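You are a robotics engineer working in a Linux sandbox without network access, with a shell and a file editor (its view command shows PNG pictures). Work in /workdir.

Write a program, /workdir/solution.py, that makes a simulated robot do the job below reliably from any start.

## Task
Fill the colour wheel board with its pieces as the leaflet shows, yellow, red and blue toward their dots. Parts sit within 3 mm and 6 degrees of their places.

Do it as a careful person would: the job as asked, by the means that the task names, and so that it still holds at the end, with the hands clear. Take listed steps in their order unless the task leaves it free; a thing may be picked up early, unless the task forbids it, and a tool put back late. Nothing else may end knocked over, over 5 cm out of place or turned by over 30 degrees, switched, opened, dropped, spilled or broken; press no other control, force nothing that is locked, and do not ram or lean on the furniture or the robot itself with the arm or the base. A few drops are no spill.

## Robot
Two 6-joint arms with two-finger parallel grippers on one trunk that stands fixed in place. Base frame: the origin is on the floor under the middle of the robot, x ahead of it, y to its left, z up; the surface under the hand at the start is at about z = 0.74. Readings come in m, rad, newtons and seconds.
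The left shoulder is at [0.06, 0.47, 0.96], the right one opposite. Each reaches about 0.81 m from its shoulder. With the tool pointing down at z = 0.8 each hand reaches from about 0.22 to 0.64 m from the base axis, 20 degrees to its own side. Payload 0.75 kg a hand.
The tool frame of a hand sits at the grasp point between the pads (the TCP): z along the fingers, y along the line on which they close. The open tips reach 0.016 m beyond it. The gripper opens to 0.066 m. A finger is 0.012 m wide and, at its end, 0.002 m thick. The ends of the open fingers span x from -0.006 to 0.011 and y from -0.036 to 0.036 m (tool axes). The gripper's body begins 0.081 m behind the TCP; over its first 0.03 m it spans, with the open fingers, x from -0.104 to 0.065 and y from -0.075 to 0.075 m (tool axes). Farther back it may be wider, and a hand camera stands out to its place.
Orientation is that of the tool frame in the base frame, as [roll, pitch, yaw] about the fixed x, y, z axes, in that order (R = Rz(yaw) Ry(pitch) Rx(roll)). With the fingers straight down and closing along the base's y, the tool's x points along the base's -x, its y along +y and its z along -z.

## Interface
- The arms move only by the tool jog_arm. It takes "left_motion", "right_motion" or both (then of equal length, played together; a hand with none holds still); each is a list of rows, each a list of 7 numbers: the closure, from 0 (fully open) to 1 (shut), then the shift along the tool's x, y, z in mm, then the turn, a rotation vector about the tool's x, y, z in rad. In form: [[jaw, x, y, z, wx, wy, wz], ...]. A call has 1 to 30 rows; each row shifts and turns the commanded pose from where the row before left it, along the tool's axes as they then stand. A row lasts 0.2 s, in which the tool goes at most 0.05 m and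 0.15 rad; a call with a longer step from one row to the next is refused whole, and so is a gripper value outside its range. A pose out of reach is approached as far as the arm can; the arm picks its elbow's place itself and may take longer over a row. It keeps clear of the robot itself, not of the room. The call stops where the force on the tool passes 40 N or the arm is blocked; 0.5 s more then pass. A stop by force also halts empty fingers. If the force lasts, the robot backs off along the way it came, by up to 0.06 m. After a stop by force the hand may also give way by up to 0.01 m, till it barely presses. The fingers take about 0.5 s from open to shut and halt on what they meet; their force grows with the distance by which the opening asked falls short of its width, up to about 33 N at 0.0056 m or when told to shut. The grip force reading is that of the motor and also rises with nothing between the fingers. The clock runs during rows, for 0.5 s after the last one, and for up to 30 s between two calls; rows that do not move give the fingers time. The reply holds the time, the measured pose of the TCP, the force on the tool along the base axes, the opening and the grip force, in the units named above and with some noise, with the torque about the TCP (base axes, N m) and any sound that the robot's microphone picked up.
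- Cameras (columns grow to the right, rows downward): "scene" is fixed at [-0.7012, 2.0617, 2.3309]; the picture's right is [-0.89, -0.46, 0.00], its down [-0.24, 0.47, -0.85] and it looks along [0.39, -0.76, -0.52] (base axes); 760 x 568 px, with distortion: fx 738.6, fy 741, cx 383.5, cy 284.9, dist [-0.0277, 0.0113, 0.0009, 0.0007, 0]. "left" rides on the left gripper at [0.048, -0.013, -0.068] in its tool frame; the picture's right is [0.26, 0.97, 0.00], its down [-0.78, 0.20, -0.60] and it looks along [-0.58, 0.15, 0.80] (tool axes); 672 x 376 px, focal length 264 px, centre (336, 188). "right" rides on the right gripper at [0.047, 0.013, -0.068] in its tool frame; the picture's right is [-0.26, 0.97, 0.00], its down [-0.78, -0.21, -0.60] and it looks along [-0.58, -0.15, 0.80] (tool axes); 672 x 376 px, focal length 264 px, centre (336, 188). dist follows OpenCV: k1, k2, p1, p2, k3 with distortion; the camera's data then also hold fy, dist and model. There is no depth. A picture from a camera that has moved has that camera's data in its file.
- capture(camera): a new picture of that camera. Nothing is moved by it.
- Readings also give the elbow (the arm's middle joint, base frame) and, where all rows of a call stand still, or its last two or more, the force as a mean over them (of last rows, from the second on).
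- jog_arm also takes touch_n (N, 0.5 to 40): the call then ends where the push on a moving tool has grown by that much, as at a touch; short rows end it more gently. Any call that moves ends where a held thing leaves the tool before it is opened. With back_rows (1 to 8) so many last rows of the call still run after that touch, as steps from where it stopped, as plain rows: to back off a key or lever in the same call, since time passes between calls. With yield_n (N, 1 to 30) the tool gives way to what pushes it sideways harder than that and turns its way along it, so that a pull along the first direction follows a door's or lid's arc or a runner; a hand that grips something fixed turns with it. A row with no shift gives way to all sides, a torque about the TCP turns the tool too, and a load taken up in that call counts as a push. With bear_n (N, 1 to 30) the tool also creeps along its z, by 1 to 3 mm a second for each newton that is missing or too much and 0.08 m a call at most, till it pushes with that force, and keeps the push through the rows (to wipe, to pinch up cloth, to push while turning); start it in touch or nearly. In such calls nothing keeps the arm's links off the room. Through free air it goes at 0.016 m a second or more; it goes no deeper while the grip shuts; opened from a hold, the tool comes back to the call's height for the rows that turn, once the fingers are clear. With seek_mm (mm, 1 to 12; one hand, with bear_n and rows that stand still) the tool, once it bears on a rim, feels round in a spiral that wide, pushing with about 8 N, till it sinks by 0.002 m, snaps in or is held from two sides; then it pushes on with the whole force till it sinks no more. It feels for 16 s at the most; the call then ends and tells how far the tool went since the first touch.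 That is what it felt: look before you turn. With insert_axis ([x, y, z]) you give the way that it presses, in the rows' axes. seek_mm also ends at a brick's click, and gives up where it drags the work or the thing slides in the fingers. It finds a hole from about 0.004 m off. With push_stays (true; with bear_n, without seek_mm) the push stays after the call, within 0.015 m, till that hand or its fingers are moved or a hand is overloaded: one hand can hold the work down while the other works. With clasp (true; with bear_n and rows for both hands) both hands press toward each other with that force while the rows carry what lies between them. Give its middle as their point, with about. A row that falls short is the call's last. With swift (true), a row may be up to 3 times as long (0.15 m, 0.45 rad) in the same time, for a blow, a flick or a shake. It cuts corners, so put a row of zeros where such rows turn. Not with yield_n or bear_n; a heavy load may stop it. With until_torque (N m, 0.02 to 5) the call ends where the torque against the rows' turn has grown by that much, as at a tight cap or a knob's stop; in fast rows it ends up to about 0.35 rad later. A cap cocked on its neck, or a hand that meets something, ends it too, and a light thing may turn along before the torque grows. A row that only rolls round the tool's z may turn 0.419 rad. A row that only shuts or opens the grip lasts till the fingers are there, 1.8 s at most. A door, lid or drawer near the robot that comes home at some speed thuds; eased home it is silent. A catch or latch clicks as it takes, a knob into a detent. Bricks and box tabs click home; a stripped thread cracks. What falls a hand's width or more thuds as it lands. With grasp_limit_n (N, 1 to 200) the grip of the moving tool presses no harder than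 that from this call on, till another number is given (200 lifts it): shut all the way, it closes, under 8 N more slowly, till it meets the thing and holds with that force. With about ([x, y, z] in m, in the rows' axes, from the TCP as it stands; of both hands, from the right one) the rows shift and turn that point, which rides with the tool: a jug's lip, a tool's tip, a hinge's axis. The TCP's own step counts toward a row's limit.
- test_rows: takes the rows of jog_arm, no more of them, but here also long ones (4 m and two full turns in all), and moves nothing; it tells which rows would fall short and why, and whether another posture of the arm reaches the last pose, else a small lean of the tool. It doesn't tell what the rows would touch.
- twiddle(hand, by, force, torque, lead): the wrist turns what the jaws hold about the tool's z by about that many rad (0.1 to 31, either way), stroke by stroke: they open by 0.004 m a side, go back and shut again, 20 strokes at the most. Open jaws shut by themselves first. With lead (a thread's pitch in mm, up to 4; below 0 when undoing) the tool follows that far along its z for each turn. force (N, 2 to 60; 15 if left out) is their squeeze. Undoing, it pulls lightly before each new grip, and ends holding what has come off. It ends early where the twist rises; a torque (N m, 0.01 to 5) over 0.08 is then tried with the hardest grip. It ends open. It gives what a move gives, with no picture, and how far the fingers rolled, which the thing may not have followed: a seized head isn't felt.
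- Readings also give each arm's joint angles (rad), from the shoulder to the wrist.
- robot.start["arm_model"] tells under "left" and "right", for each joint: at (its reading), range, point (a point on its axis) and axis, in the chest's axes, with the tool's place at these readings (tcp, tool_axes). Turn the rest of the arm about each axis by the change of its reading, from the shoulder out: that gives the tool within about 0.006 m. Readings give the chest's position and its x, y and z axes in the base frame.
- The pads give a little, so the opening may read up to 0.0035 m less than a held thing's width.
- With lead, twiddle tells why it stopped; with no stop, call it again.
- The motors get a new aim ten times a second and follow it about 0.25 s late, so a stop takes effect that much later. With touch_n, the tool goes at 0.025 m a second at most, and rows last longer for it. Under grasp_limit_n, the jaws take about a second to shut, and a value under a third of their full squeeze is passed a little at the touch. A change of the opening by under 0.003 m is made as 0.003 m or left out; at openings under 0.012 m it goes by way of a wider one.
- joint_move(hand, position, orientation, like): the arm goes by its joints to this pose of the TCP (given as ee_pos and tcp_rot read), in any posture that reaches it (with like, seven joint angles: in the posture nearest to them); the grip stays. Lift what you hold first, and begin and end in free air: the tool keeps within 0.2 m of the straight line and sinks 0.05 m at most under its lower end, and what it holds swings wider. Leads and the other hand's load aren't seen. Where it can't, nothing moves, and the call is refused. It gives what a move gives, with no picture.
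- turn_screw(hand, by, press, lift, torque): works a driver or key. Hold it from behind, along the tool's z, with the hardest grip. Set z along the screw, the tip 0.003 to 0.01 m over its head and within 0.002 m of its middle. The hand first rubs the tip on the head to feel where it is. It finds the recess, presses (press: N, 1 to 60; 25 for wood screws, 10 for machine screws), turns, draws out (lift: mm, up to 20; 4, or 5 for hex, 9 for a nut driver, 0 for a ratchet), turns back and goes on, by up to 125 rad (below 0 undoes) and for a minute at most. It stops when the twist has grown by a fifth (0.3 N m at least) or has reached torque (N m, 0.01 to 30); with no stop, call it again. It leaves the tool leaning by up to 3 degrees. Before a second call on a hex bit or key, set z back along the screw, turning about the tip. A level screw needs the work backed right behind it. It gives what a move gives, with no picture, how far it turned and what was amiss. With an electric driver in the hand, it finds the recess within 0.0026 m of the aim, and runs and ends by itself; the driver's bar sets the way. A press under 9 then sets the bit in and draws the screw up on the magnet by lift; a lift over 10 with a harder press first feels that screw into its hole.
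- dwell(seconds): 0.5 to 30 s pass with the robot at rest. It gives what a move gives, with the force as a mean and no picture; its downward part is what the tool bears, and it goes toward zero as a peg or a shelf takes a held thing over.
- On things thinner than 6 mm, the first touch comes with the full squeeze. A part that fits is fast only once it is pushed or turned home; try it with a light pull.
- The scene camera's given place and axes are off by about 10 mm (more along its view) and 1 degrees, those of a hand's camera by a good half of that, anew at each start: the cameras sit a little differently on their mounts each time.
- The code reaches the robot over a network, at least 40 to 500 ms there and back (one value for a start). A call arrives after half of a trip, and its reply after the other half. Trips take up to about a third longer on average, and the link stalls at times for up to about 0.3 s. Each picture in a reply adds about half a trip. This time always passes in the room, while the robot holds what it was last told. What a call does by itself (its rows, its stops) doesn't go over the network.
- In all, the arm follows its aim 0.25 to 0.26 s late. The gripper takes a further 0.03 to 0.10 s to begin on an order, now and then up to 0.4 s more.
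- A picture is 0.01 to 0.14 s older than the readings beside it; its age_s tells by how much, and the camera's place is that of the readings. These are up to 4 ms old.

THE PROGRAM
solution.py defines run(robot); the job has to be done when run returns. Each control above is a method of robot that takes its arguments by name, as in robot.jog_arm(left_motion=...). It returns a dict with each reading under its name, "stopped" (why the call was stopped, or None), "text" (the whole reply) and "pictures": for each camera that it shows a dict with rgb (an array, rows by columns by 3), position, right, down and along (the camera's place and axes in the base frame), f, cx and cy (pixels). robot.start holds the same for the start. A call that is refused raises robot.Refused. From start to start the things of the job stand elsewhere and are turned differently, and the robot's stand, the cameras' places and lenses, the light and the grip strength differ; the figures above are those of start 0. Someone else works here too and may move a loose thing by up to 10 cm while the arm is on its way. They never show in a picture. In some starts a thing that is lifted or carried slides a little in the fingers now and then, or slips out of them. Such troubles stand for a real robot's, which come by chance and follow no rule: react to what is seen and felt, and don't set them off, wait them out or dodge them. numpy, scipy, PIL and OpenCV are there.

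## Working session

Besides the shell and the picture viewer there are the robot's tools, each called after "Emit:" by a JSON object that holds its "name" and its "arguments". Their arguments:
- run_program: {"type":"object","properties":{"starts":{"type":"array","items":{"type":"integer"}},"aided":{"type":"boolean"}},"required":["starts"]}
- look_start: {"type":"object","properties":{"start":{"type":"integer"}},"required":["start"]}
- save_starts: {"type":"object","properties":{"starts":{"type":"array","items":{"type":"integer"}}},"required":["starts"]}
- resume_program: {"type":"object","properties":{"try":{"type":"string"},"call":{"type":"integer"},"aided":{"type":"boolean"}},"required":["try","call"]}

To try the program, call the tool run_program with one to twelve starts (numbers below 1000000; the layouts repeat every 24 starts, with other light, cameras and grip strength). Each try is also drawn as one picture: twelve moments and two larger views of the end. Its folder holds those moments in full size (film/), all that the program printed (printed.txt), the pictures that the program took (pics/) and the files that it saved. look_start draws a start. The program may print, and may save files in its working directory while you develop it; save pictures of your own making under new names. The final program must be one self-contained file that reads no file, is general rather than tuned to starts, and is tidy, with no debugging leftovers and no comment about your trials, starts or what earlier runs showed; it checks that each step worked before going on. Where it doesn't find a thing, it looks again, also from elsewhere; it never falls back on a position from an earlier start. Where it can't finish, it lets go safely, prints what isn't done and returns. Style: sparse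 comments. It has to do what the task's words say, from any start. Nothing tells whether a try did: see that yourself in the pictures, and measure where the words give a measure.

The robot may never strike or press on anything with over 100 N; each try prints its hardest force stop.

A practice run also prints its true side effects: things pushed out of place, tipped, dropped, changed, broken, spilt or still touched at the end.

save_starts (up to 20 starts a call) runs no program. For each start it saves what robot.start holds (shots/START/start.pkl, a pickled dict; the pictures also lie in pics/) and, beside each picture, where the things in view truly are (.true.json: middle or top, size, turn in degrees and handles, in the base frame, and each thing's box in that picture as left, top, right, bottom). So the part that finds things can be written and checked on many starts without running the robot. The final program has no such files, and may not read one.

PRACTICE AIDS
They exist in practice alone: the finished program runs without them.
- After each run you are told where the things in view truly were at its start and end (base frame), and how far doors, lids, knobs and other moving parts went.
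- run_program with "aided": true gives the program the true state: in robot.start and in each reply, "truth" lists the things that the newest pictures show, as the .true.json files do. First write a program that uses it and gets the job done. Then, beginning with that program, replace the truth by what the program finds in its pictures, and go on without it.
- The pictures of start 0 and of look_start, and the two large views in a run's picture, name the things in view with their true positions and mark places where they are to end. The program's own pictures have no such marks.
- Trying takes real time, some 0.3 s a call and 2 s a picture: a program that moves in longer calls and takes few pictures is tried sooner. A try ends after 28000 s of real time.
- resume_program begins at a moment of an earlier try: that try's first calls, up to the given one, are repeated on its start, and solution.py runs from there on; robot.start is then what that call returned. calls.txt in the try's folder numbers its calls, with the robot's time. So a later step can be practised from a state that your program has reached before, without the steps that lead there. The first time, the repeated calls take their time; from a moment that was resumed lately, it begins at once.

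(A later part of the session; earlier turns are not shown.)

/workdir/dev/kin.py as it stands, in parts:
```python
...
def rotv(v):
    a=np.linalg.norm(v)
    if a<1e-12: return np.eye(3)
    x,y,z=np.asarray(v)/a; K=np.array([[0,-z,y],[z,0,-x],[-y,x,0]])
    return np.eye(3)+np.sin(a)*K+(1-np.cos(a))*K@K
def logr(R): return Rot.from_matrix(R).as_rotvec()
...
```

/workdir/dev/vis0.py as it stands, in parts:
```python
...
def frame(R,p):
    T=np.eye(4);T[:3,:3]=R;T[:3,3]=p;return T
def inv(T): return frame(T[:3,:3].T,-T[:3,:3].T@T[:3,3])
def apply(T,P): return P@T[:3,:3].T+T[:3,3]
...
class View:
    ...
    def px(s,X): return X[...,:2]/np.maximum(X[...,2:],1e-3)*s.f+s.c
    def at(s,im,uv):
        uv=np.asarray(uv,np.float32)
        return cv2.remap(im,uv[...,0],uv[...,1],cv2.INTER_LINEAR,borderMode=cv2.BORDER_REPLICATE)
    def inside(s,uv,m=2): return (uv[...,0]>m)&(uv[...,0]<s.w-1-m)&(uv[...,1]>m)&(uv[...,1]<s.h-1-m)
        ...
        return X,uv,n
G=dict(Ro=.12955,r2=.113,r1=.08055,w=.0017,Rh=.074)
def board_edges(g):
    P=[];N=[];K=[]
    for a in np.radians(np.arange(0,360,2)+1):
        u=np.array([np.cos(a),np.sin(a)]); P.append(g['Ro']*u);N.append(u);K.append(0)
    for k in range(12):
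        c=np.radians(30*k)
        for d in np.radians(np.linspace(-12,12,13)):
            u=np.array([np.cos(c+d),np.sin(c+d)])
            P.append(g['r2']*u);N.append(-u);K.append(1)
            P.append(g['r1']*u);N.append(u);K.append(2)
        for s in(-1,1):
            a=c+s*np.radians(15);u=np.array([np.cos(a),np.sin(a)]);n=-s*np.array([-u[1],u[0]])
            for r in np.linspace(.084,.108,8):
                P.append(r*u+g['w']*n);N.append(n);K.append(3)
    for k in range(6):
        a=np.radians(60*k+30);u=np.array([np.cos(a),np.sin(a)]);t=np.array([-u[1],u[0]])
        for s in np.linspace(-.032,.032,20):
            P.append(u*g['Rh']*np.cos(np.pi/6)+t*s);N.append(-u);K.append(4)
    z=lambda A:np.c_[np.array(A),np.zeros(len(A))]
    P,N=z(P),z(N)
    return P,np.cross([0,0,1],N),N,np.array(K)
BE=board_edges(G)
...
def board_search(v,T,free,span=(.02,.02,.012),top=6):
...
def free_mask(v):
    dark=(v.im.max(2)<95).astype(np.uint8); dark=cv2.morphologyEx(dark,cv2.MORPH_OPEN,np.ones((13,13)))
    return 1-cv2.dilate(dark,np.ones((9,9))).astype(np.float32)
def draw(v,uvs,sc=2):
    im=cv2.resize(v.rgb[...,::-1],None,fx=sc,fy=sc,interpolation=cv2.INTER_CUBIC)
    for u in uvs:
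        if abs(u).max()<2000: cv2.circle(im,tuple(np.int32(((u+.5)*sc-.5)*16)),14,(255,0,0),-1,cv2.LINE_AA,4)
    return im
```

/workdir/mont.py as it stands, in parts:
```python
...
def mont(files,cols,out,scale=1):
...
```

View /workdir/start0/pics/000_scene.png

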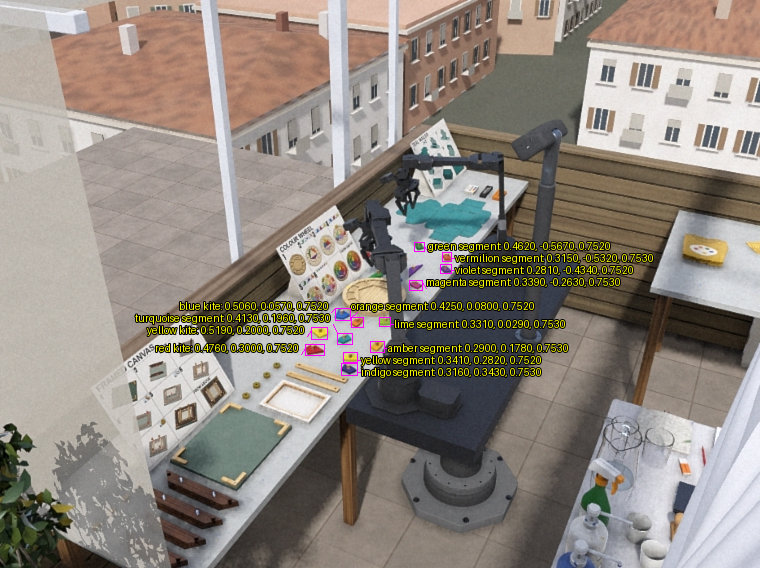

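```bash
cd /workdir; ls runs/005_start0/pics | grep png | tr '\n' ' '; cat mont.py; cat dev/p2.py; cat dev/f1.py; cat dev/c1.py
```

```text
000_left.png 000_right.png 000_scene.png 005_right.png 013_right.png 021_right.png 029_right.png 033_right.png 041_right.png 049_right.png 057_right.png 061_right.png 069_right.png 077_right.png 085_right.png 089_right.png 097_right.png 105_right.png 113_right.png 117_right.png 125_right.png 133_right.png 141_right.png 144_right.png 152_right.png 160_right.png 168_right.png 171_right.png 175_right.png 178_right.png 182_right.png 185_right.png 188_right.png 192_right.png 197_right.png 200_right.png 203_right.png 207_right.png 210_right.png 213_right.png 215_right.png 218_right.png 221_right.png 223_right.png 226_right.png 229_right.png 231_right.png 233_right.png 237_left.png 239_left.png 241_left.png 244_left.png 246_left.png 248_left.png 251_left.png 253_left.png 255_left.png 257_left.png 259_left.png 262_left.png 264_left.png import sys,cv2,numpy as np
def mont(files,cols,out,scale=1):
    ims=[cv2.imread(f) if isinstance(f,str) else f for f in files]
    if scale!=1: ims=[cv2.resize(i,None,fx=scale,fy=scale,interpolation=cv2.INTER_CUBIC if scale>1 else cv2.INTER_AREA) for i in ims]
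    h=max(i.shape[0] for i in ims);w=max(i.shape[1] for i in ims)
    rows=(len(ims)+cols-1)//cols
    M=np.zeros((rows*h,cols*w,3),np.uint8)
    for k,i in enumerate(ims):
        M[k//cols*h:k//cols*h+i.shape[0],k%cols*w:k%cols*w+i.shape[1]]=i
    cv2.imwrite(out,M)
if __name__=='__main__':
    mont(sys.argv[4:],int(sys.argv[2]),sys.argv[1],float(sys.argv[3]))
import sys;sys.path.insert(0,'dev');sys.path.insert(0,'.')
from vis0 import *; import pickle,time
from mont import mont
from scipy.optimize import least_squares
np.set_printoptions(suppress=True,linewidth=200,precision=2)
L=pickle.load(open('runs/005_start0/log.pkl','rb')); x0,M0=pickle.load(open('dev/c1.pkl','rb'));O=pickle.load(open('dev/b1.pkl','rb'))
h='right';K=Kin(L[0][3],h)
V={};Q={}
for k,l in enumerate(L):
    if l[0].startswith('cap') and l[1]==h and not l[0].startswith('capj'):
        V[k]=View(l[3]['pictures'][h]); A=V[k].T@inv(M0); Q[k]=K.ik(A[:3,3],A[:3,:3],l[2]); V[k].free=free_mask(V[k])
TAU={k:K.fk(Q[k])[2][2] for k in Q}
def cam(k,x): return frame(*K.fk(Q[k]+x[:6]+x[6:12]*TAU[k])[1::-1])@M0@twist(x[12:18])
# geometry in mm
g0=dict(sox=11.5,soy=25.7,smx=14.7,smy=8.7,six=-16.5,siy=18.2,snx=-14,sny=6.2,tb=-11.3,ty=58,ta=22.3,ki=-26,kx=-9,ky=29,kt=41.5,t=7.,rk=6.,hk=18.,t2=8.,hk2=18.)
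GN=list(g0)
def outline(kind,g):
    if kind=='s': h=[(g['smx'],g['smy']),(g['sox'],g['soy']),(g['six'],g['siy']),(g['snx'],g['sny'])]; P=h+[(a,-b) for a,b in h[::-1]]
    if kind=='t': P=[(g['ta'],0),(g['tb'],g['ty']),(g['tb'],-g['ty'])]
    if kind=='k': P=[(g['kt'],0),(g['kx'],g['ky']),(g['ki'],0),(g['kx'],-g['ky'])]
    return np.array(P)/1000
def edges(kind,g,eye,tert):
    O=outline(kind,g);O0=outline(kind,g0);P=[];D=[];Kd=[];N=[]
    t=g['t2' if tert else 't']/1000;hk=g['hk2' if tert else 'hk']/1000
    for i in range(len(O)):
        a,b=O[i],O[(i+1)%len(O)]; n=int(np.linalg.norm(O0[i]-O0[(i+1)%len(O)])/.002); d=(b-a)/np.linalg.norm(b-a)
        p=a+(b-a)*((np.arange(n)+1)/(n+1))[:,None]
        for z,kk in((0,0),(-t,1)):
            P.append(np.c_[p,np.full(n,z)]);D.append(np.tile([*d,0],(n,1)));N.append(np.tile([d[1],-d[0],0],(n,1)));Kd+=[kk]*n
    a=np.arange(20)*np.pi/10;u=np.c_[np.cos(a),np.sin(a),0*a];r=g['rk']/1000
    for z,kk in((hk,2),(0,3)):
        P.append(u*r+[0,0,z]);N.append(u);D.append(np.cross([0,0,1],u));Kd+=[kk]*20
    e=np.arctan2(eye[1],eye[0]);w=np.arccos(min(1,.006/np.hypot(*eye[:2])))
    for s in(-1,1):
        u=np.array([np.cos(e+s*w),np.sin(e+s*w),0])
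        P.append(u*r+np.outer(np.linspace(.002,.015,6),[0,0,1]));N.append(np.tile(u,(6,1)));D.append(np.tile([0,0,1.],(6,1)));Kd+=[4]*6
    return np.vstack(P),np.vstack(D),np.vstack(N),np.array(Kd)
def visible(P,N,Kd,eye):
    face=((eye-P)*N).sum(1)>0
    d=eye-P; s=np.clip(-(P[:,:2]*d[:,:2]).sum(1)/(d[:,:2]**2).sum(1),0,(.019-P[:,2])/d[:,2]); hid=np.linalg.norm((P+s[:,None]*d)[:,:2],axis=1)<.008
    return np.where(Kd==0,~hid,np.where(Kd==1,face&~hid,np.where(Kd==2,~face,np.where(Kd==3,face,np.hypot(*eye[:2])>.02))))
PC={'blue':['s',.4275,-.2575,-78,0],'vt':['t',.397,-.366,-6,0],'bk':['k',.498,.052,-47,0],'gt':['t',.513,-.271,166,0],'mag':['s',.339,-.263,65,1],'lime':['s',.331,.029,121,1]}
def pose(p,g): return frame(rotv([0,0,np.radians(p[3])]),[p[1],p[2],p[5]+g['t2' if p[4] else 't']/1000])
def match(v,T,kind,g,tert,rng):
    eye=inv(T)[:3,3];P,D,N,Kd=edges(kind,g,eye,tert);X,uv,n=v.normals(T,P,D,N)
    ok=visible(P,N,Kd,eye)&v.inside(uv,4)&(X[:,2]>.03)&(v.at(v.free,uv[None])[0]>.9)
    s=np.arange(-rng-1,rng+1.1,.25);a=v.at(v.im,uv[:,None]+s[None,:,None]*n[:,None])
    d=np.linalg.norm(a[:,4:]-a[:,:-4],axis=2);s=s[2:-2];j=(np.minimum(d,20+.3*d)*(1-.5*(s/(rng+1))**2)).argmax(1)
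    return ok&(d[np.arange(len(j)),j]>12),n,uv+s[j][:,None]*n,eye,uv
g=dict(g0);x=x0.copy()
for p in PC.values(): p.append(.74)
# coarse placement
obs=[]
for nm,p in PC.items():
    ks=[]
    for k,v in V.items():
        T=inv(cam(k,x))@pose(p,g); uv=v.px(apply(T,np.c_[outline(p[0],g),np.zeros(len(outline(p[0],g)))]))
        if T[2,3]>0 and np.linalg.norm(T[:3,3])<.2 and v.inside(uv).mean()>.6 and v.at(v.free,uv[None]).mean()>.7 and not(nm=='mag' and k>196): ks.append(k)
    best=None
    for dy in (0,180):
      for ddy in (-8,0,8):
       for dx in np.arange(-.012,.0121,.004):
        for dz in np.arange(-.012,.0121,.004):
            q=[p[0],p[1]+dx,p[2]+dz,p[3]+dy+ddy,p[4],.74];sc=0
            for k in ks[:3]:
                v=V[k];T=inv(cam(k,x))@pose(q,g);O_=outline(p[0],g);pts=np.vstack([O_*f for f in(.6,.8,.9)]+[(O_+np.roll(O_,1,0))*.44]);a=v.at(v.im,v.px(apply(T,np.c_[pts,np.zeros(len(pts))]))[None])[0]
                sc+=((a.max(1)-a.min(1))/(a.max(1)+30)).sum()
            if best is None or sc>best[0]: best=(sc,q)
    PC[nm]=best[1]; print(nm,ks,best); obs+=[(nm,k) for k in ks]
BD=[(k,T) for k,tag,hh,T,sc in O if k in V]
for it,rng in enumerate([9,7,5,4,3,2,2,1.5,1.5]):
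    M={o:match(V[o[1]],inv(cam(o[1],x))@pose(PC[o[0]],g),PC[o[0]][0],g,PC[o[0]][4],rng) for o in obs}
    sg=.01 if it<2 else 1.5
    def unpack(z):
        return z[:23],dict(zip(GN,z[23:23+len(GN)])),{nm:[p[0],*z[23+len(GN)+3*i:][:3],p[4],.74] for i,(nm,p) in enumerate(PC.items())}
    def res(z):
        x,g,pc=unpack(z);out=[];C={k:inv(cam(k,x)) for k in V}
        for (nm,k),(ok,n,m,eye,_) in M.items():
            p=pc[nm];P=edges(p[0],g,eye,p[4])[0];r=((V[k].px(apply(C[k]@pose(p,g),P))-m)*n).sum(1)[ok];s=rng/3;out.append(np.sign(r)*s*np.sqrt(np.log1p((r/s)**2)))
        B=frame(np.eye(3),[.445,-.1,.758])@twist(np.r_[x[18:21],0,0,x[21]])
        for k,T in BD:
            T=T.copy();T[:3,3]*=1+x[22];E=inv(B)@inv(C[k])@T;out.append(np.r_[E[:3,3]/.0002,logr(E[:3,:3])/.001])
        out.append(np.r_[x[:6]/.03,x[6:12]/.03,x[12:15]/.005,x[15:18]/.01,x[20]/.005,[(g[n]-g0[n])/sg for n in GN]])
        return np.concatenate(out)
    z=np.r_[x,[g[n] for n in GN],np.ravel([p[1:4] for p in PC.values()])]
    r=least_squares(res,z,x_scale='jac',max_nfev=5);x,g,PC=unpack(r.x)
    print(rng,np.median(abs(r.fun)),'scale',x[22],'top',x[20],flush=True)
print({k:round(v,2) for k,v in g.items()});print({k:np.round(v[1:4],4).tolist() for k,v in PC.items()});print(x*1000)
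ims=[]
for (nm,k),(ok,n,m,eye,uv) in M.items():
    im=draw(V[k],uv[ok],3);c=np.int32(uv.mean(0)*3);ims.append(cv2.getRectSubPix(im,(330,330),tuple(map(float,c))))
mont(ims[:36],6,'v/a.png')
pickle.dump((x,g,PC),open('dev/p2.pkl','wb'))
import sys;sys.path.insert(0,'dev');sys.path.insert(0,'.')
from vis0 import *; import pickle,time
from mont import mont
from scipy.optimize import least_squares
np.set_printoptions(suppress=True,linewidth=200,precision=2)
L=pickle.load(open('runs/005_start0/log.pkl','rb')); _,M0=pickle.load(open('dev/c1.pkl','rb'));x,_,_=pickle.load(open('dev/p2.pkl','rb'))
M=M0@twist(x[12:18]); print(M[:3,3]*1000,M0[:3,3]*1000)
v=View(L[4][3]['pictures']['right'])
def tri(obs):
    f=lambda P: np.concatenate([v.px(apply(inv(M),np.array([P[0],s*(w/2+P[1]),P[2]])/1000))-uv for s,w,uv in obs])
    r=least_squares(f,[0,0,10]);return r.x,abs(r.fun).max()
print('A',tri([(-1,65.7,(211.5,167.5)),(1,65.7,(408.5,119)),(-1,13.7,(283.5,150)),(1,13.7,(324.5,139.5))]))
print('B',tri([(-1,65.7,(225.5,190)),(1,65.7,(411,148.5)),(-1,13.7,(294.5,175))]))
print('knuckle',tri([(1,13.7,(484,212)),(1,0,(418,226))]), tri([(-1,13.7,(64,284)),(-1,0,(100,279))]))
print('hump',tri([(1,13.7,(545,209)),(1,0,(440,226))]))
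# nominal mounts
for h in('left','right'):
    Ms=[]
    for s in range(24):
        st=pickle.load(open(f'shots/{s}/start.pkl','rb'));K=Kin(st,h);Ms.append(inv(frame(K.R0,K.p0))@View(st['pictures'][h]).T)
    Ms=np.array(Ms);print(h,Ms[:,:3,3].mean(0)*1000,Ms[:,:3,3].std(0)*1000,np.round(Ms[:,:3,:3].mean(0),4).tolist(),Ms[:,:3,:3].std(0).max())
def lines(g,w):
    P=[];D=[]
    for s in(-1,1):
        m=lambda p:np.array([p[0],s*(w/2+p[1]),p[2]])/1000
        A,B,C,E,F=m([g[0],0,16]),m([g[1],0,16]),m([g[0],g[2],16]),m([g[3],g[4],-20]),m([g[5],g[6],-20])
        for a,b,n,sg in((C,E,20,-s),(A,B,8,s),(B,F,20,s)):
            t=np.linspace(.08,.92,n)[:,None];P.append(a+(b-a)*t);D.append(np.tile(sg*(b-a)/np.linalg.norm(b-a),(n,1)))
    return np.vstack(P),np.vstack(D)
def match(v,T,g,w,rng):
    P,D=lines(g,w);X=apply(T,P);uv=v.px(X);t=v.px(X+1e-4*D@T[:3,:3].T)-uv;n=np.c_[-t[:,1],t[:,0]];n/=np.linalg.norm(n,axis=1)[:,None]
    s=np.arange(-rng-1,rng+1.1,.25);a=v.at(v.im.max(2),uv[:,None]+s[None,:,None]*n[:,None]);d=a[:,4:]-a[:,:-4];d=d*(a[:,:-4]<170);j=d.argmax(1)
    return v.inside(uv)&(d.max(1)>15),n,uv+s[2:-2][j][:,None]*n,uv
def mx(ims):
    p=dict(ims[0]);p['rgb']=np.median([i['rgb'] for i in ims],0).astype(np.uint8);return View(p)
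va=mx([l[3]['pictures']['right'] for l in L if l[0]=='cappiece' and l[1]=='right']);vb=mx([l[3]['pictures']['right'] for l in L if l[0]=='cappose' and l[1]=='right'])
g=np.array([6,-6,1.5,20,10,-20,0.]);T=inv(M)
man=[(-1,65.7,0,(100,222.5)),(1,65.7,0,(600,143.5)),(-1,13.7,0,(150,231)),(1,13.7,0,(440,192)),(-1,65.7,1,(195,300)),(1,65.7,1,(483,300)),(-1,13.7,1,(280,300))]
def f(z):
    g,T1=z[:7],inv(M)@twist(np.r_[z[7:],0,0,0]);o=[]
    for s,w,k,uv in man:
        P,_=lines(g,w);P=P[(s+1)*24+28*k:][[0,19]];a,b=v.px(apply(T1,P));d=(b-a)/np.linalg.norm(b-a);o.append(d[0]*(uv[1]-a[1])-d[1]*(uv[0]-a[0]))
    for s,w,i,uv in[(-1,65.7,0,(211.5,167.5)),(1,65.7,0,(408.5,119)),(-1,13.7,0,(283.5,150)),(1,13.7,0,(324.5,139.5)),(-1,65.7,1,(225.5,190)),(1,65.7,1,(411,148.5)),(-1,13.7,1,(294.5,175))]:
        o+=list(v.px(apply(T1,np.array([g[i],s*w/2,16])/1000))-uv)
    return np.r_[o,(g[0]+g[1]),g[2]-1.5]
r=least_squares(f,np.r_[g,0,0,0]);print(r.x[:7],r.x[7:]*1000,r.fun);g=r.x[:7];T=inv(M)@twist(np.r_[r.x[7:],0,0,0])
for rng in(3,2,2):
    Ms=[(w,vv,match(vv,T,g,w,rng)) for vv,w in((va,65.7),(vb,13.7))]
    def f(z):
        T1=T@twist(z[7:]);return np.concatenate([((vv.px(apply(T1,lines(z[:7],w)[0]))-m)*n).sum(1)[ok] for w,vv,(ok,n,m,_) in Ms]+[[(z[0]+z[1])*10],z[10:]/.002])
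    r=least_squares(f,np.r_[g,np.zeros(6)],loss='cauchy',f_scale=.5,x_scale='jac');g=r.x[:7];T=T@twist(r.x[7:]);print(g,inv(T)[:3,3]*1000,r.x[10:]*1000,np.median(abs(r.fun)))
mont([draw(vv,uv[ok]) for w,vv,(ok,n,m,uv) in Ms],1,'v/a.png')
import sys;sys.path.insert(0,'dev');sys.path.insert(0,'.')
from vis0 import *; import pickle,time
from scipy.optimize import least_squares
np.set_printoptions(suppress=True,linewidth=200,precision=2)
L=pickle.load(open('runs/005_start0/log.pkl','rb')); O=pickle.load(open('dev/b1.pkl','rb'))
h='right';K=Kin(L[0][3],h)
st=L[0][3]; M0=inv(frame(K.R0,K.p0))@View(st['pictures'][h]).T
Ms=[]
for k,(tag,hh,qc,r) in enumerate(L):
    if tag.startswith('cap') and hh==h:
        p=L[k-1][3]; Ms.append(inv(frame(rpy(p[h+'_tcp_rot']),p[h+'_ee_pos']))@View(r['pictures'][h]).T)
Ms=np.array(Ms); print(M0[:3,3]*1000,Ms[:,:3,3].mean(0)*1000,Ms[:,:3,3].std(0)*1000); print(np.round(Ms[:,:3,:3].mean(0),4).tolist())
M0=frame(Rot.from_matrix(Ms[:,:3,:3]).mean().as_matrix(),Ms[:,:3,3].mean(0))
D=[]
for k,tag,hh,T,sc in O:
    if hh!=h: continue
    v=View(L[k][3]['pictures'][h]); A=v.T@inv(M0); D.append((K.ik(A[:3,3],A[:3,:3],L[k][2]),T,k))
def true_tool(x,q):
    p,R,J=K.fk(q); tau=J[2]   # lever of a weight at the tcp
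    return frame(*K.fk(q+x[:6]+x[6:12]*tau)[1::-1])
def res(x,pr=True):
    B=frame(np.eye(3),[.445,-.1,.758])@twist(np.r_[x[18:21],0,0,x[21]]); out=[]
    for q,T,k in D:
        T=T.copy();T[:3,3]*=1+x[22]
        E=inv(B)@true_tool(x,q)@M0@twist(x[12:18])@T
        out.append(np.r_[E[:3,3]/.0003,logr(E[:3,:3])/.002])
    if not pr: return np.array(out)*[.3,.3,.3,.115,.115,.115]
    return np.r_[np.ravel(out),x[:6]/.03,x[6:12]/.03,x[12:15]/.005,x[15:18]/.01,x[20]/.001]
r=least_squares(res,np.zeros(23)); x=r.x
print('off',x[:6]*1000,'flex',x[6:12]*1000,'mount',x[12:18]*1000,'board',x[18:22]*1000,'scale',x[22]*100)
print(np.sqrt(np.diag(np.linalg.inv(r.jac.T@r.jac)))*1000)
print(res(x,False))
pickle.dump((x,M0),open('dev/c1.pkl','wb'))
```

```bash
cd /workdir; python3 mont.py v/a.png 2 1 start0/pics/000_left.png start0/pics/000_right.png; python3 - <<'E'
import json
d=json.load(open('shots/0/pics/000_scene.true.json')) if __import__('os').path.exists('shots/0/pics/000_scene.true.json') else None
print(d)
E
ls shots/0 shots/0/pics
```

```text
{'time_s': 0.0, 'things': [{'name': 'yellow segment', 'centre': [0.341, 0.282, 0.752], 'size': [0.053, 0.033, 0.025], 'yaw': 23.0, 'tilt': 0, 'foot_top_z': [0.74, 0.765], 'box': [343, 352, 357, 362]}, {'name': 'amber segment', 'centre': [0.29, 0.178, 0.753], 'size': [0.053, 0.033, 0.026], 'yaw': 89.0, 'tilt': 0, 'foot_top_z': [0.74, 0.766], 'box': [370, 341, 384, 352]}, {'name': 'orange segment', 'centre': [0.425, 0.08, 0.752], 'size': [0.053, 0.033, 0.025], 'yaw': 87.0, 'tilt': 0, 'foot_top_z': [0.74, 0.765], 'box': [351, 317, 363, 327]}, {'name': 'vermilion segment', 'centre': [0.315, -0.532, 0.753], 'size': [0.053, 0.033, 0.026], 'yaw': 128.0, 'tilt': 0, 'foot_top_z': [0.74, 0.766], 'box': [442, 252, 451, 261]}, {'name': 'red segment',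 'centre': [0.633, -0.383, 0.752], 'size': [0.053, 0.033, 0.025], 'yaw': 105.0, 'tilt': 0, 'foot_top_z': [0.74, 0.765]}, {'name': 'magenta segment', 'centre': [0.339, -0.263, 0.753], 'size': [0.053, 0.033, 0.026], 'yaw': -25.0, 'tilt': 0, 'foot_top_z': [0.74, 0.766], 'box': [409, 280, 422, 290]}, {'name': 'violet segment', 'centre': [0.281, -0.434, 0.752], 'size': [0.053, 0.033, 0.025], 'yaw': 145.0, 'tilt': 0, 'foot_top_z': [0.74, 0.765], 'box': [440, 264, 451, 273]}, {'name': 'indigo segment', 'centre': [0.316, 0.343, 0.753], 'size': [0.053, 0.033, 0.026], 'yaw': 170.0, 'tilt': 0, 'foot_top_z': [0.74, 0.766], 'box': [341, 363, 357, 375]}, {'name': 'blue segment', 'centre': [0.428, -0.258, 0.752], 'size': [0.053, 0.033, 0.025], 'yaw': -168.0, 'tilt': 0, 'foot_top_z': [0.74, 0.765]}, {'name': 'turquoise segment', 'centre': [0.413, 0.196, 0.753], 'size': [0.053, 0.033, 0.026], 'yaw': -111.0, 'tilt': 0, 'foot_top_z': [0.74, 0.766], 'box': [337, 333, 352, 344]}, {'name': 'green segment', 'centre': [0.462, -0.567, 0.752], 'size': [0.053, 0.033, 0.025], 'yaw': -51.0, 'tilt': 0, 'foot_top_z': [0.74, 0.765], 'box': [414, 242, 424, 251]}, {'name': 'lime segment', 'centre': [0.331, 0.029, 0.753], 'size': [0.053, 0.033, 0.026], 'yaw': 31.0, 'tilt': 0, 'foot_top_z': [0.74, 0.766], 'box': [379, 317, 390, 326]}, {'name': 'yellow kite', 'centre': [0.519, 0.2, 0.752], 'size': [0.061, 0.07, 0.025], 'yaw': -87.0, 'tilt': 0, 'foot_top_z': [0.74, 0.765], 'box': [311, 327, 327, 339]}, {'name': 'red kite', 'centre': [0.476, 0.3, 0.752], 'size': [0.061, 0.07, 0.025], 'yaw': 103.0, 'tilt': 0, 'foot_top_z': [0.74, 0.765], 'box': [305, 344, 324, 355]}, {'name': 'blue kite', 'centre': [0.506, 0.057, 0.752], 'size': [0.061, 0.07, 0.025], 'yaw': -137.0, 'tilt': 0, 'foot_top_z': [0.74, 0.765], 'box':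 [335, 308, 350, 320]}, {'name': 'orange triangle', 'centre': [0.519, -0.424, 0.752], 'size': [0.118, 0.035, 0.025], 'yaw': 4.0, 'tilt': 0, 'foot_top_z': [0.74, 0.765]}]}
shots/0:
pics
start.pkl

shots/0/pics:
000_left.json
000_left.png
000_left.true.json
000_right.json
000_right.png
000_right.true.json
000_scene.json
000_scene.png
000_scene.true.json
```

```bash
cd /workdir; P=runs/005_start0/pics; python3 mont.py v/a.png 3 1 start0/pics/000_left.png start0/pics/000_right.png $P/005_right.png $P/171_right.png $P/185_right.png $P/203_right.png $P/210_right.png $P/213_right.png $P/237_left.png $P/239_left.png $P/257_left.png $P/259_left.png
```

```text
(no output)
```

View /workdir/v/a.png

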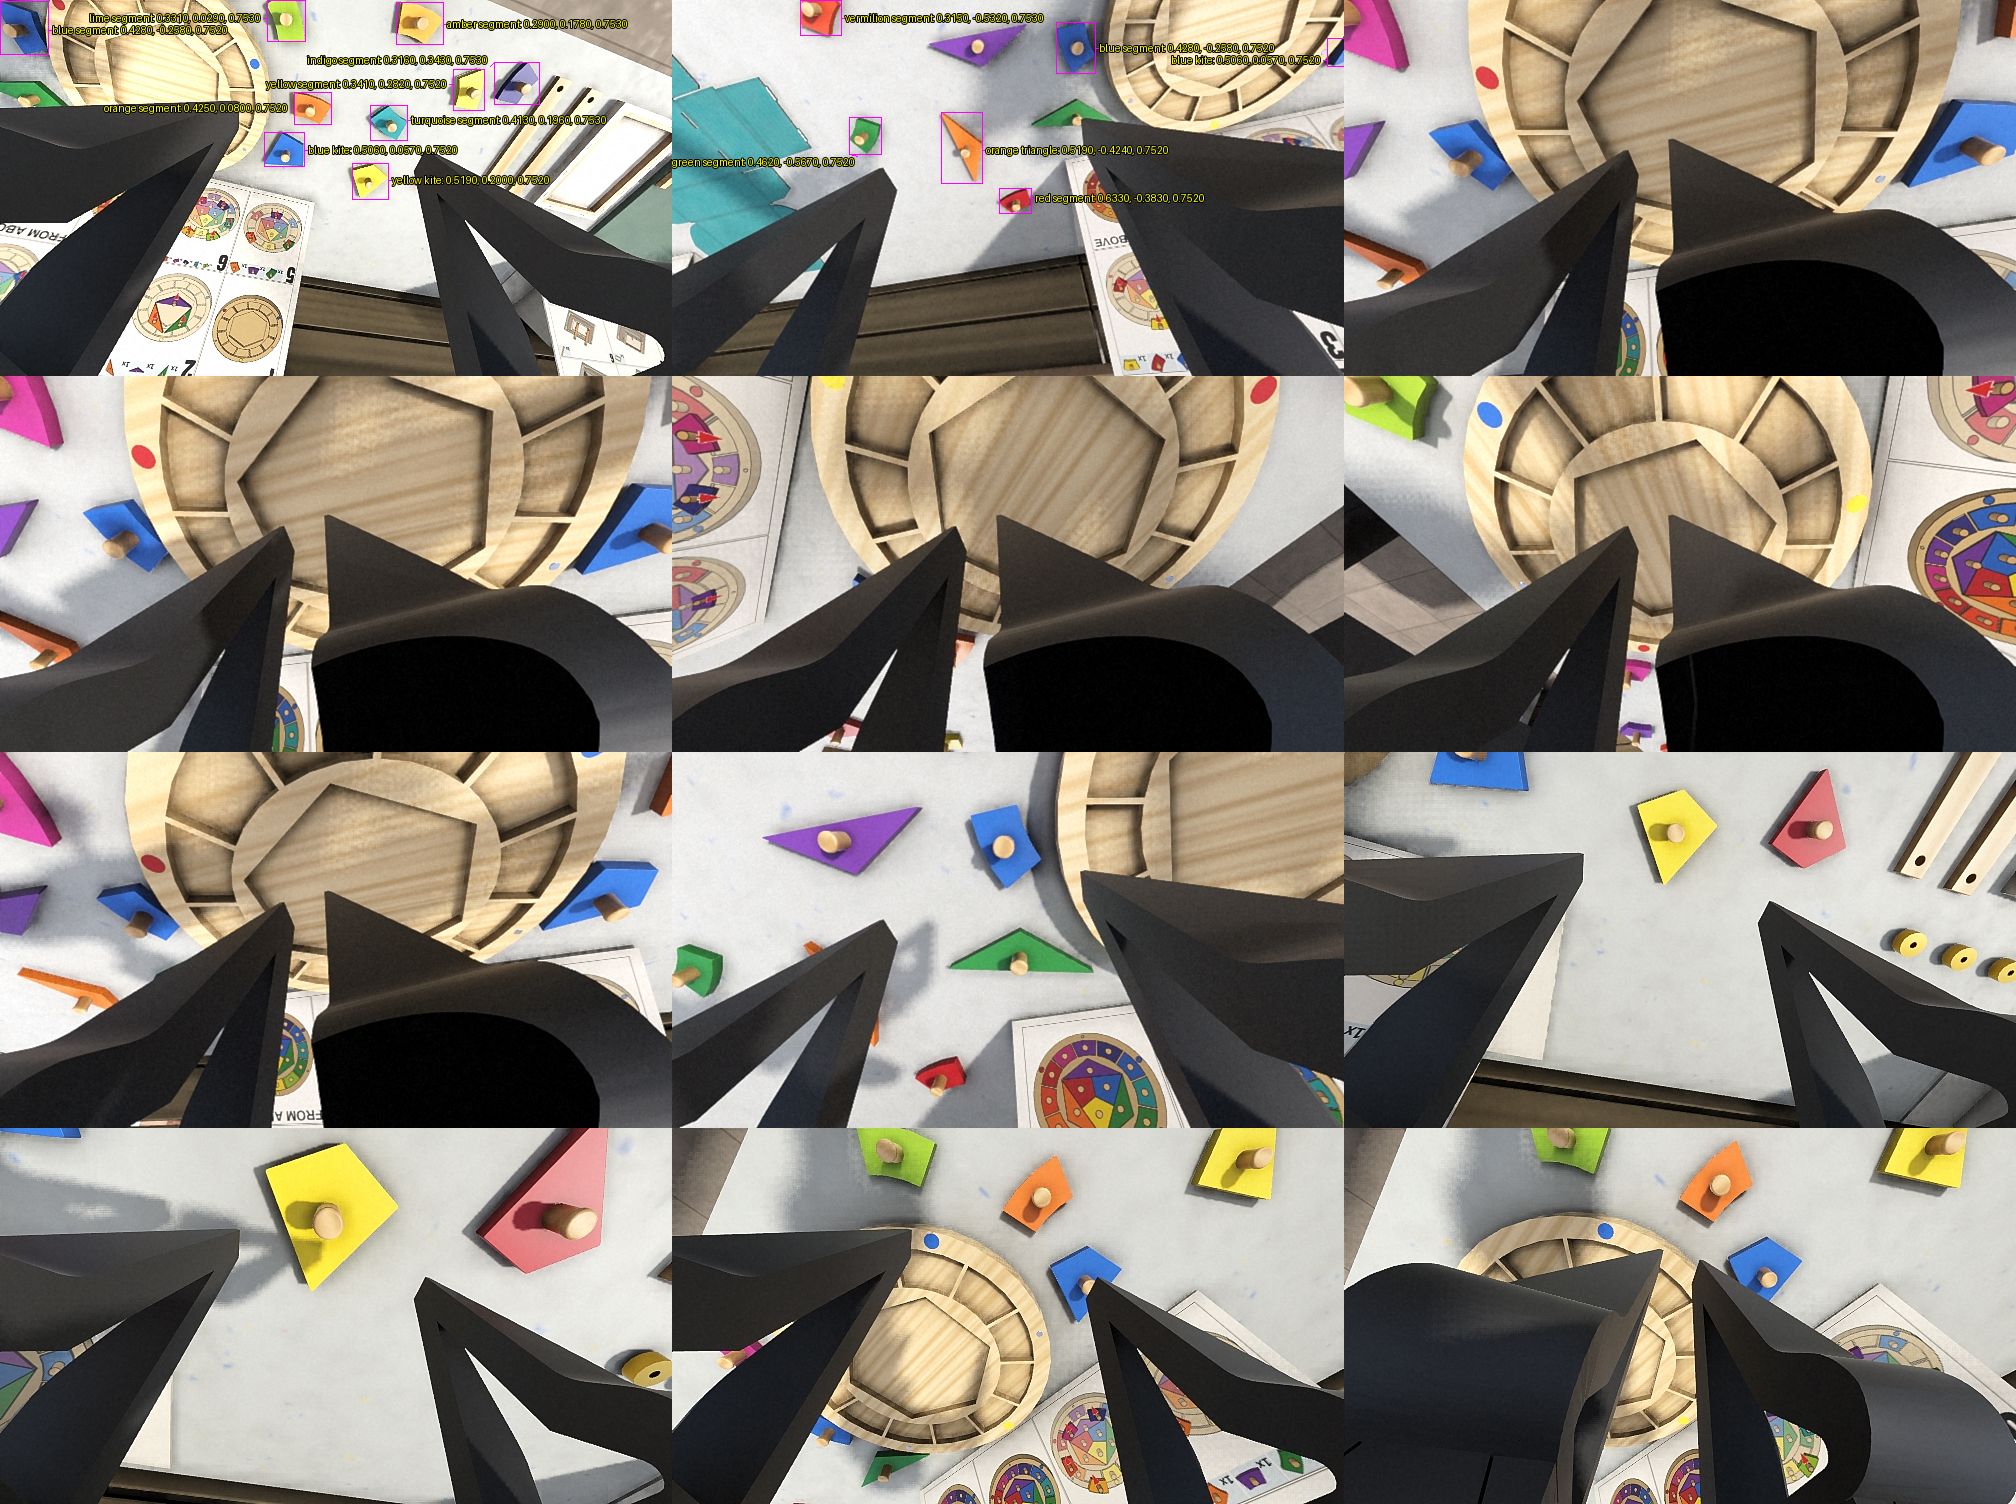

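```bash
cd /workdir; sed -i 's/^G=dict(Ro=.12955,r2=.113,r1=.08055,w=.0017,Rh=.074)/G=dict(Ro=.1263,r2=.1102,r1=.0785,w=.0016,Rh=.0721)/; s/np.linspace(.084,.108,8)/np.linspace(.082,.106,8)/' dev/vis0.py
cat > dev/g1.py <<'E'
import sys;sys.path.insert(0,'dev');sys.path.insert(0,'.')
from vis0 import *; import pickle,time
from mont import mont
np.set_printoptions(suppress=True,linewidth=200,precision=3)
xs=np.arange(.15,.85,.004);ys=np.arange(-.4,.4,.004)
GX,GY=np.meshgrid(xs,ys,indexing='ij');P=np.stack([GX,GY,0*GX+.7615],-1)
out={};ims=[]
for s in range(24):
    st=pickle.load(open(f'shots/{s}/start.pkl','rb'));sc=0;V={}
    r=np.hypot(*np.mgrid[-40:41,-40:41])*.004;k=np.where(r<.122,1,np.where((r>.132)&(r<.16),-1,0)).astype(np.float32)
    for h in('left','right'):
        v=V[h]=View(st['pictures'][h]);v.free=free_mask(v);X=apply(inv(v.T),P);uv=v.px(X);ok=v.inside(uv)*v.at(v.free,uv)
        w=v.at(v.warm,uv);c=v.at(v.im,uv);tab=np.median(w[(ok>.9)&(c.min(2)>150)&(abs(w)<.1)])
        m=((w>tab+.1)&(w<tab+.6)&(c[...,1]>.65*c[...,0])&(c[...,1]<1.03*c[...,0])&(c[...,0]>120))*2.-1
        sc=sc+cv2.filter2D((m*ok).astype(np.float32),-1,k,borderType=cv2.BORDER_CONSTANT)
    i=np.unravel_index(sc.argmax(),sc.shape);c=P[i];best=(None,0)
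    for h,v in V.items():
        for a in np.radians([-10,-5,0,5,10]):
            try: T,q=board_search(v,inv(v.T)@frame(rotv([0,0,a]),c),v.free,(.03,.03,.001),2)
            except Exception as e: continue
            if q>best[1]: best=(v.T@T,q,h,T)
    B=best[0];out[s]=B;print(s,c,B[:3,3],np.degrees(logr(B[:3,:3])),round(best[1],2),best[2],flush=True)
    v=V[best[2]];ims.append(draw(v,v.px(apply(best[3],BE[0][::4])),1))
mont(ims,4,'v/a.png',.75);pickle.dump(out,open('dev/g1.pkl','wb'))
E
python3 dev/g1.py
```

```text
0 [ 0.45  -0.104  0.761] [ 0.443 -0.113  0.766] [-0.544 -1.827 -2.108] 0.87 left
1 [ 0.462 -0.044  0.761] [ 0.487 -0.04   0.758] [ 0.22  -2.05   3.113] 0.76 right
2 [0.49  0.008 0.761] [0.5   0.014 0.772] [ 1.16 -2.65  2.39] 0.78 right
3 [ 0.51  -0.044  0.761] [ 0.511 -0.042  0.763] [ 2.574 -3.134 -2.063] 0.77 left
4 [0.478 0.044 0.761] [0.482 0.048 0.752] [-2.047  2.436  1.908] 0.75 left
5 [0.49  0.06  0.761] [0.494 0.05  0.762] [ 1.397 -2.19  -1.225] 0.8 left
6 [0.546 0.056 0.761] [0.55  0.056 0.769] [-1.668  1.704  2.307] 0.84 left
7 [ 0.542 -0.064  0.761] [ 0.534 -0.067  0.784] [-0.572 -0.595 -1.313] 0.77 left
8 [0.458 0.052 0.761] [0.443 0.035 0.756] [-0.938  1.911 -2.088] 0.86 right
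9 [0.49  0.012 0.761] [0.493 0.018 0.76 ] [1.011 1.643 4.36 ] 0.6 left
10 [ 0.454 -0.004  0.761] [ 0.455 -0.003  0.768] [ 0.109 -2.684 -0.819] 0.89 left
11 [ 0.478 -0.052  0.761] [ 0.481 -0.056  0.756] [-1.639  2.336 -0.761] 0.87 left
12 [0.47  0.024 0.761] [0.502 0.02  0.765] [-1.589 -1.574 -4.995] 0.68 left
13 [0.514 0.044 0.761] [0.5   0.056 0.756] [ 1.352 -0.479 -0.564] 0.79 left
14 [0.538 0.004 0.761] [ 0.546 -0.028  0.783] [-2.719 -1.702 -1.578] 0.67 left
15 [0.49  0.048 0.761] [0.492 0.05  0.761] [0.292 0.492 1.24 ] 0.87 left
16 [0.526 0.076 0.761] [0.522 0.069 0.763] [ 4.199 -4.238  0.728] 0.75 left
17 [0.462 0.096 0.761] [0.451 0.089 0.777] [ 0.66  -2.585 -1.108] 0.85 left
18 [0.506 0.024 0.761] [ 0.52  -0.011  0.763] [-1.74  -3.322 -0.848] 0.78 right
19 [0.502 0.052 0.761] [0.5   0.052 0.767] [ 1.118  0.528 -1.456] 0.87 left
20 [0.454 0.004 0.761] [0.449 0.006 0.754] [ 1.436 -0.834 -4.405] 0.82 left
21 [ 0.542 -0.004  0.761] [ 0.546 -0.008  0.77 ] [ 0.775 -1.807 -3.1  ] 0.67 left
22 [0.41  0.044 0.761] [0.376 0.054 0.764] [ 2.405  5.363 -4.466] 0.86 right
23 [ 0.422 -0.092  0.761] [ 0.418 -0.093  0.763] [ 0.615  4.995 -3.556] 0.9 left
```

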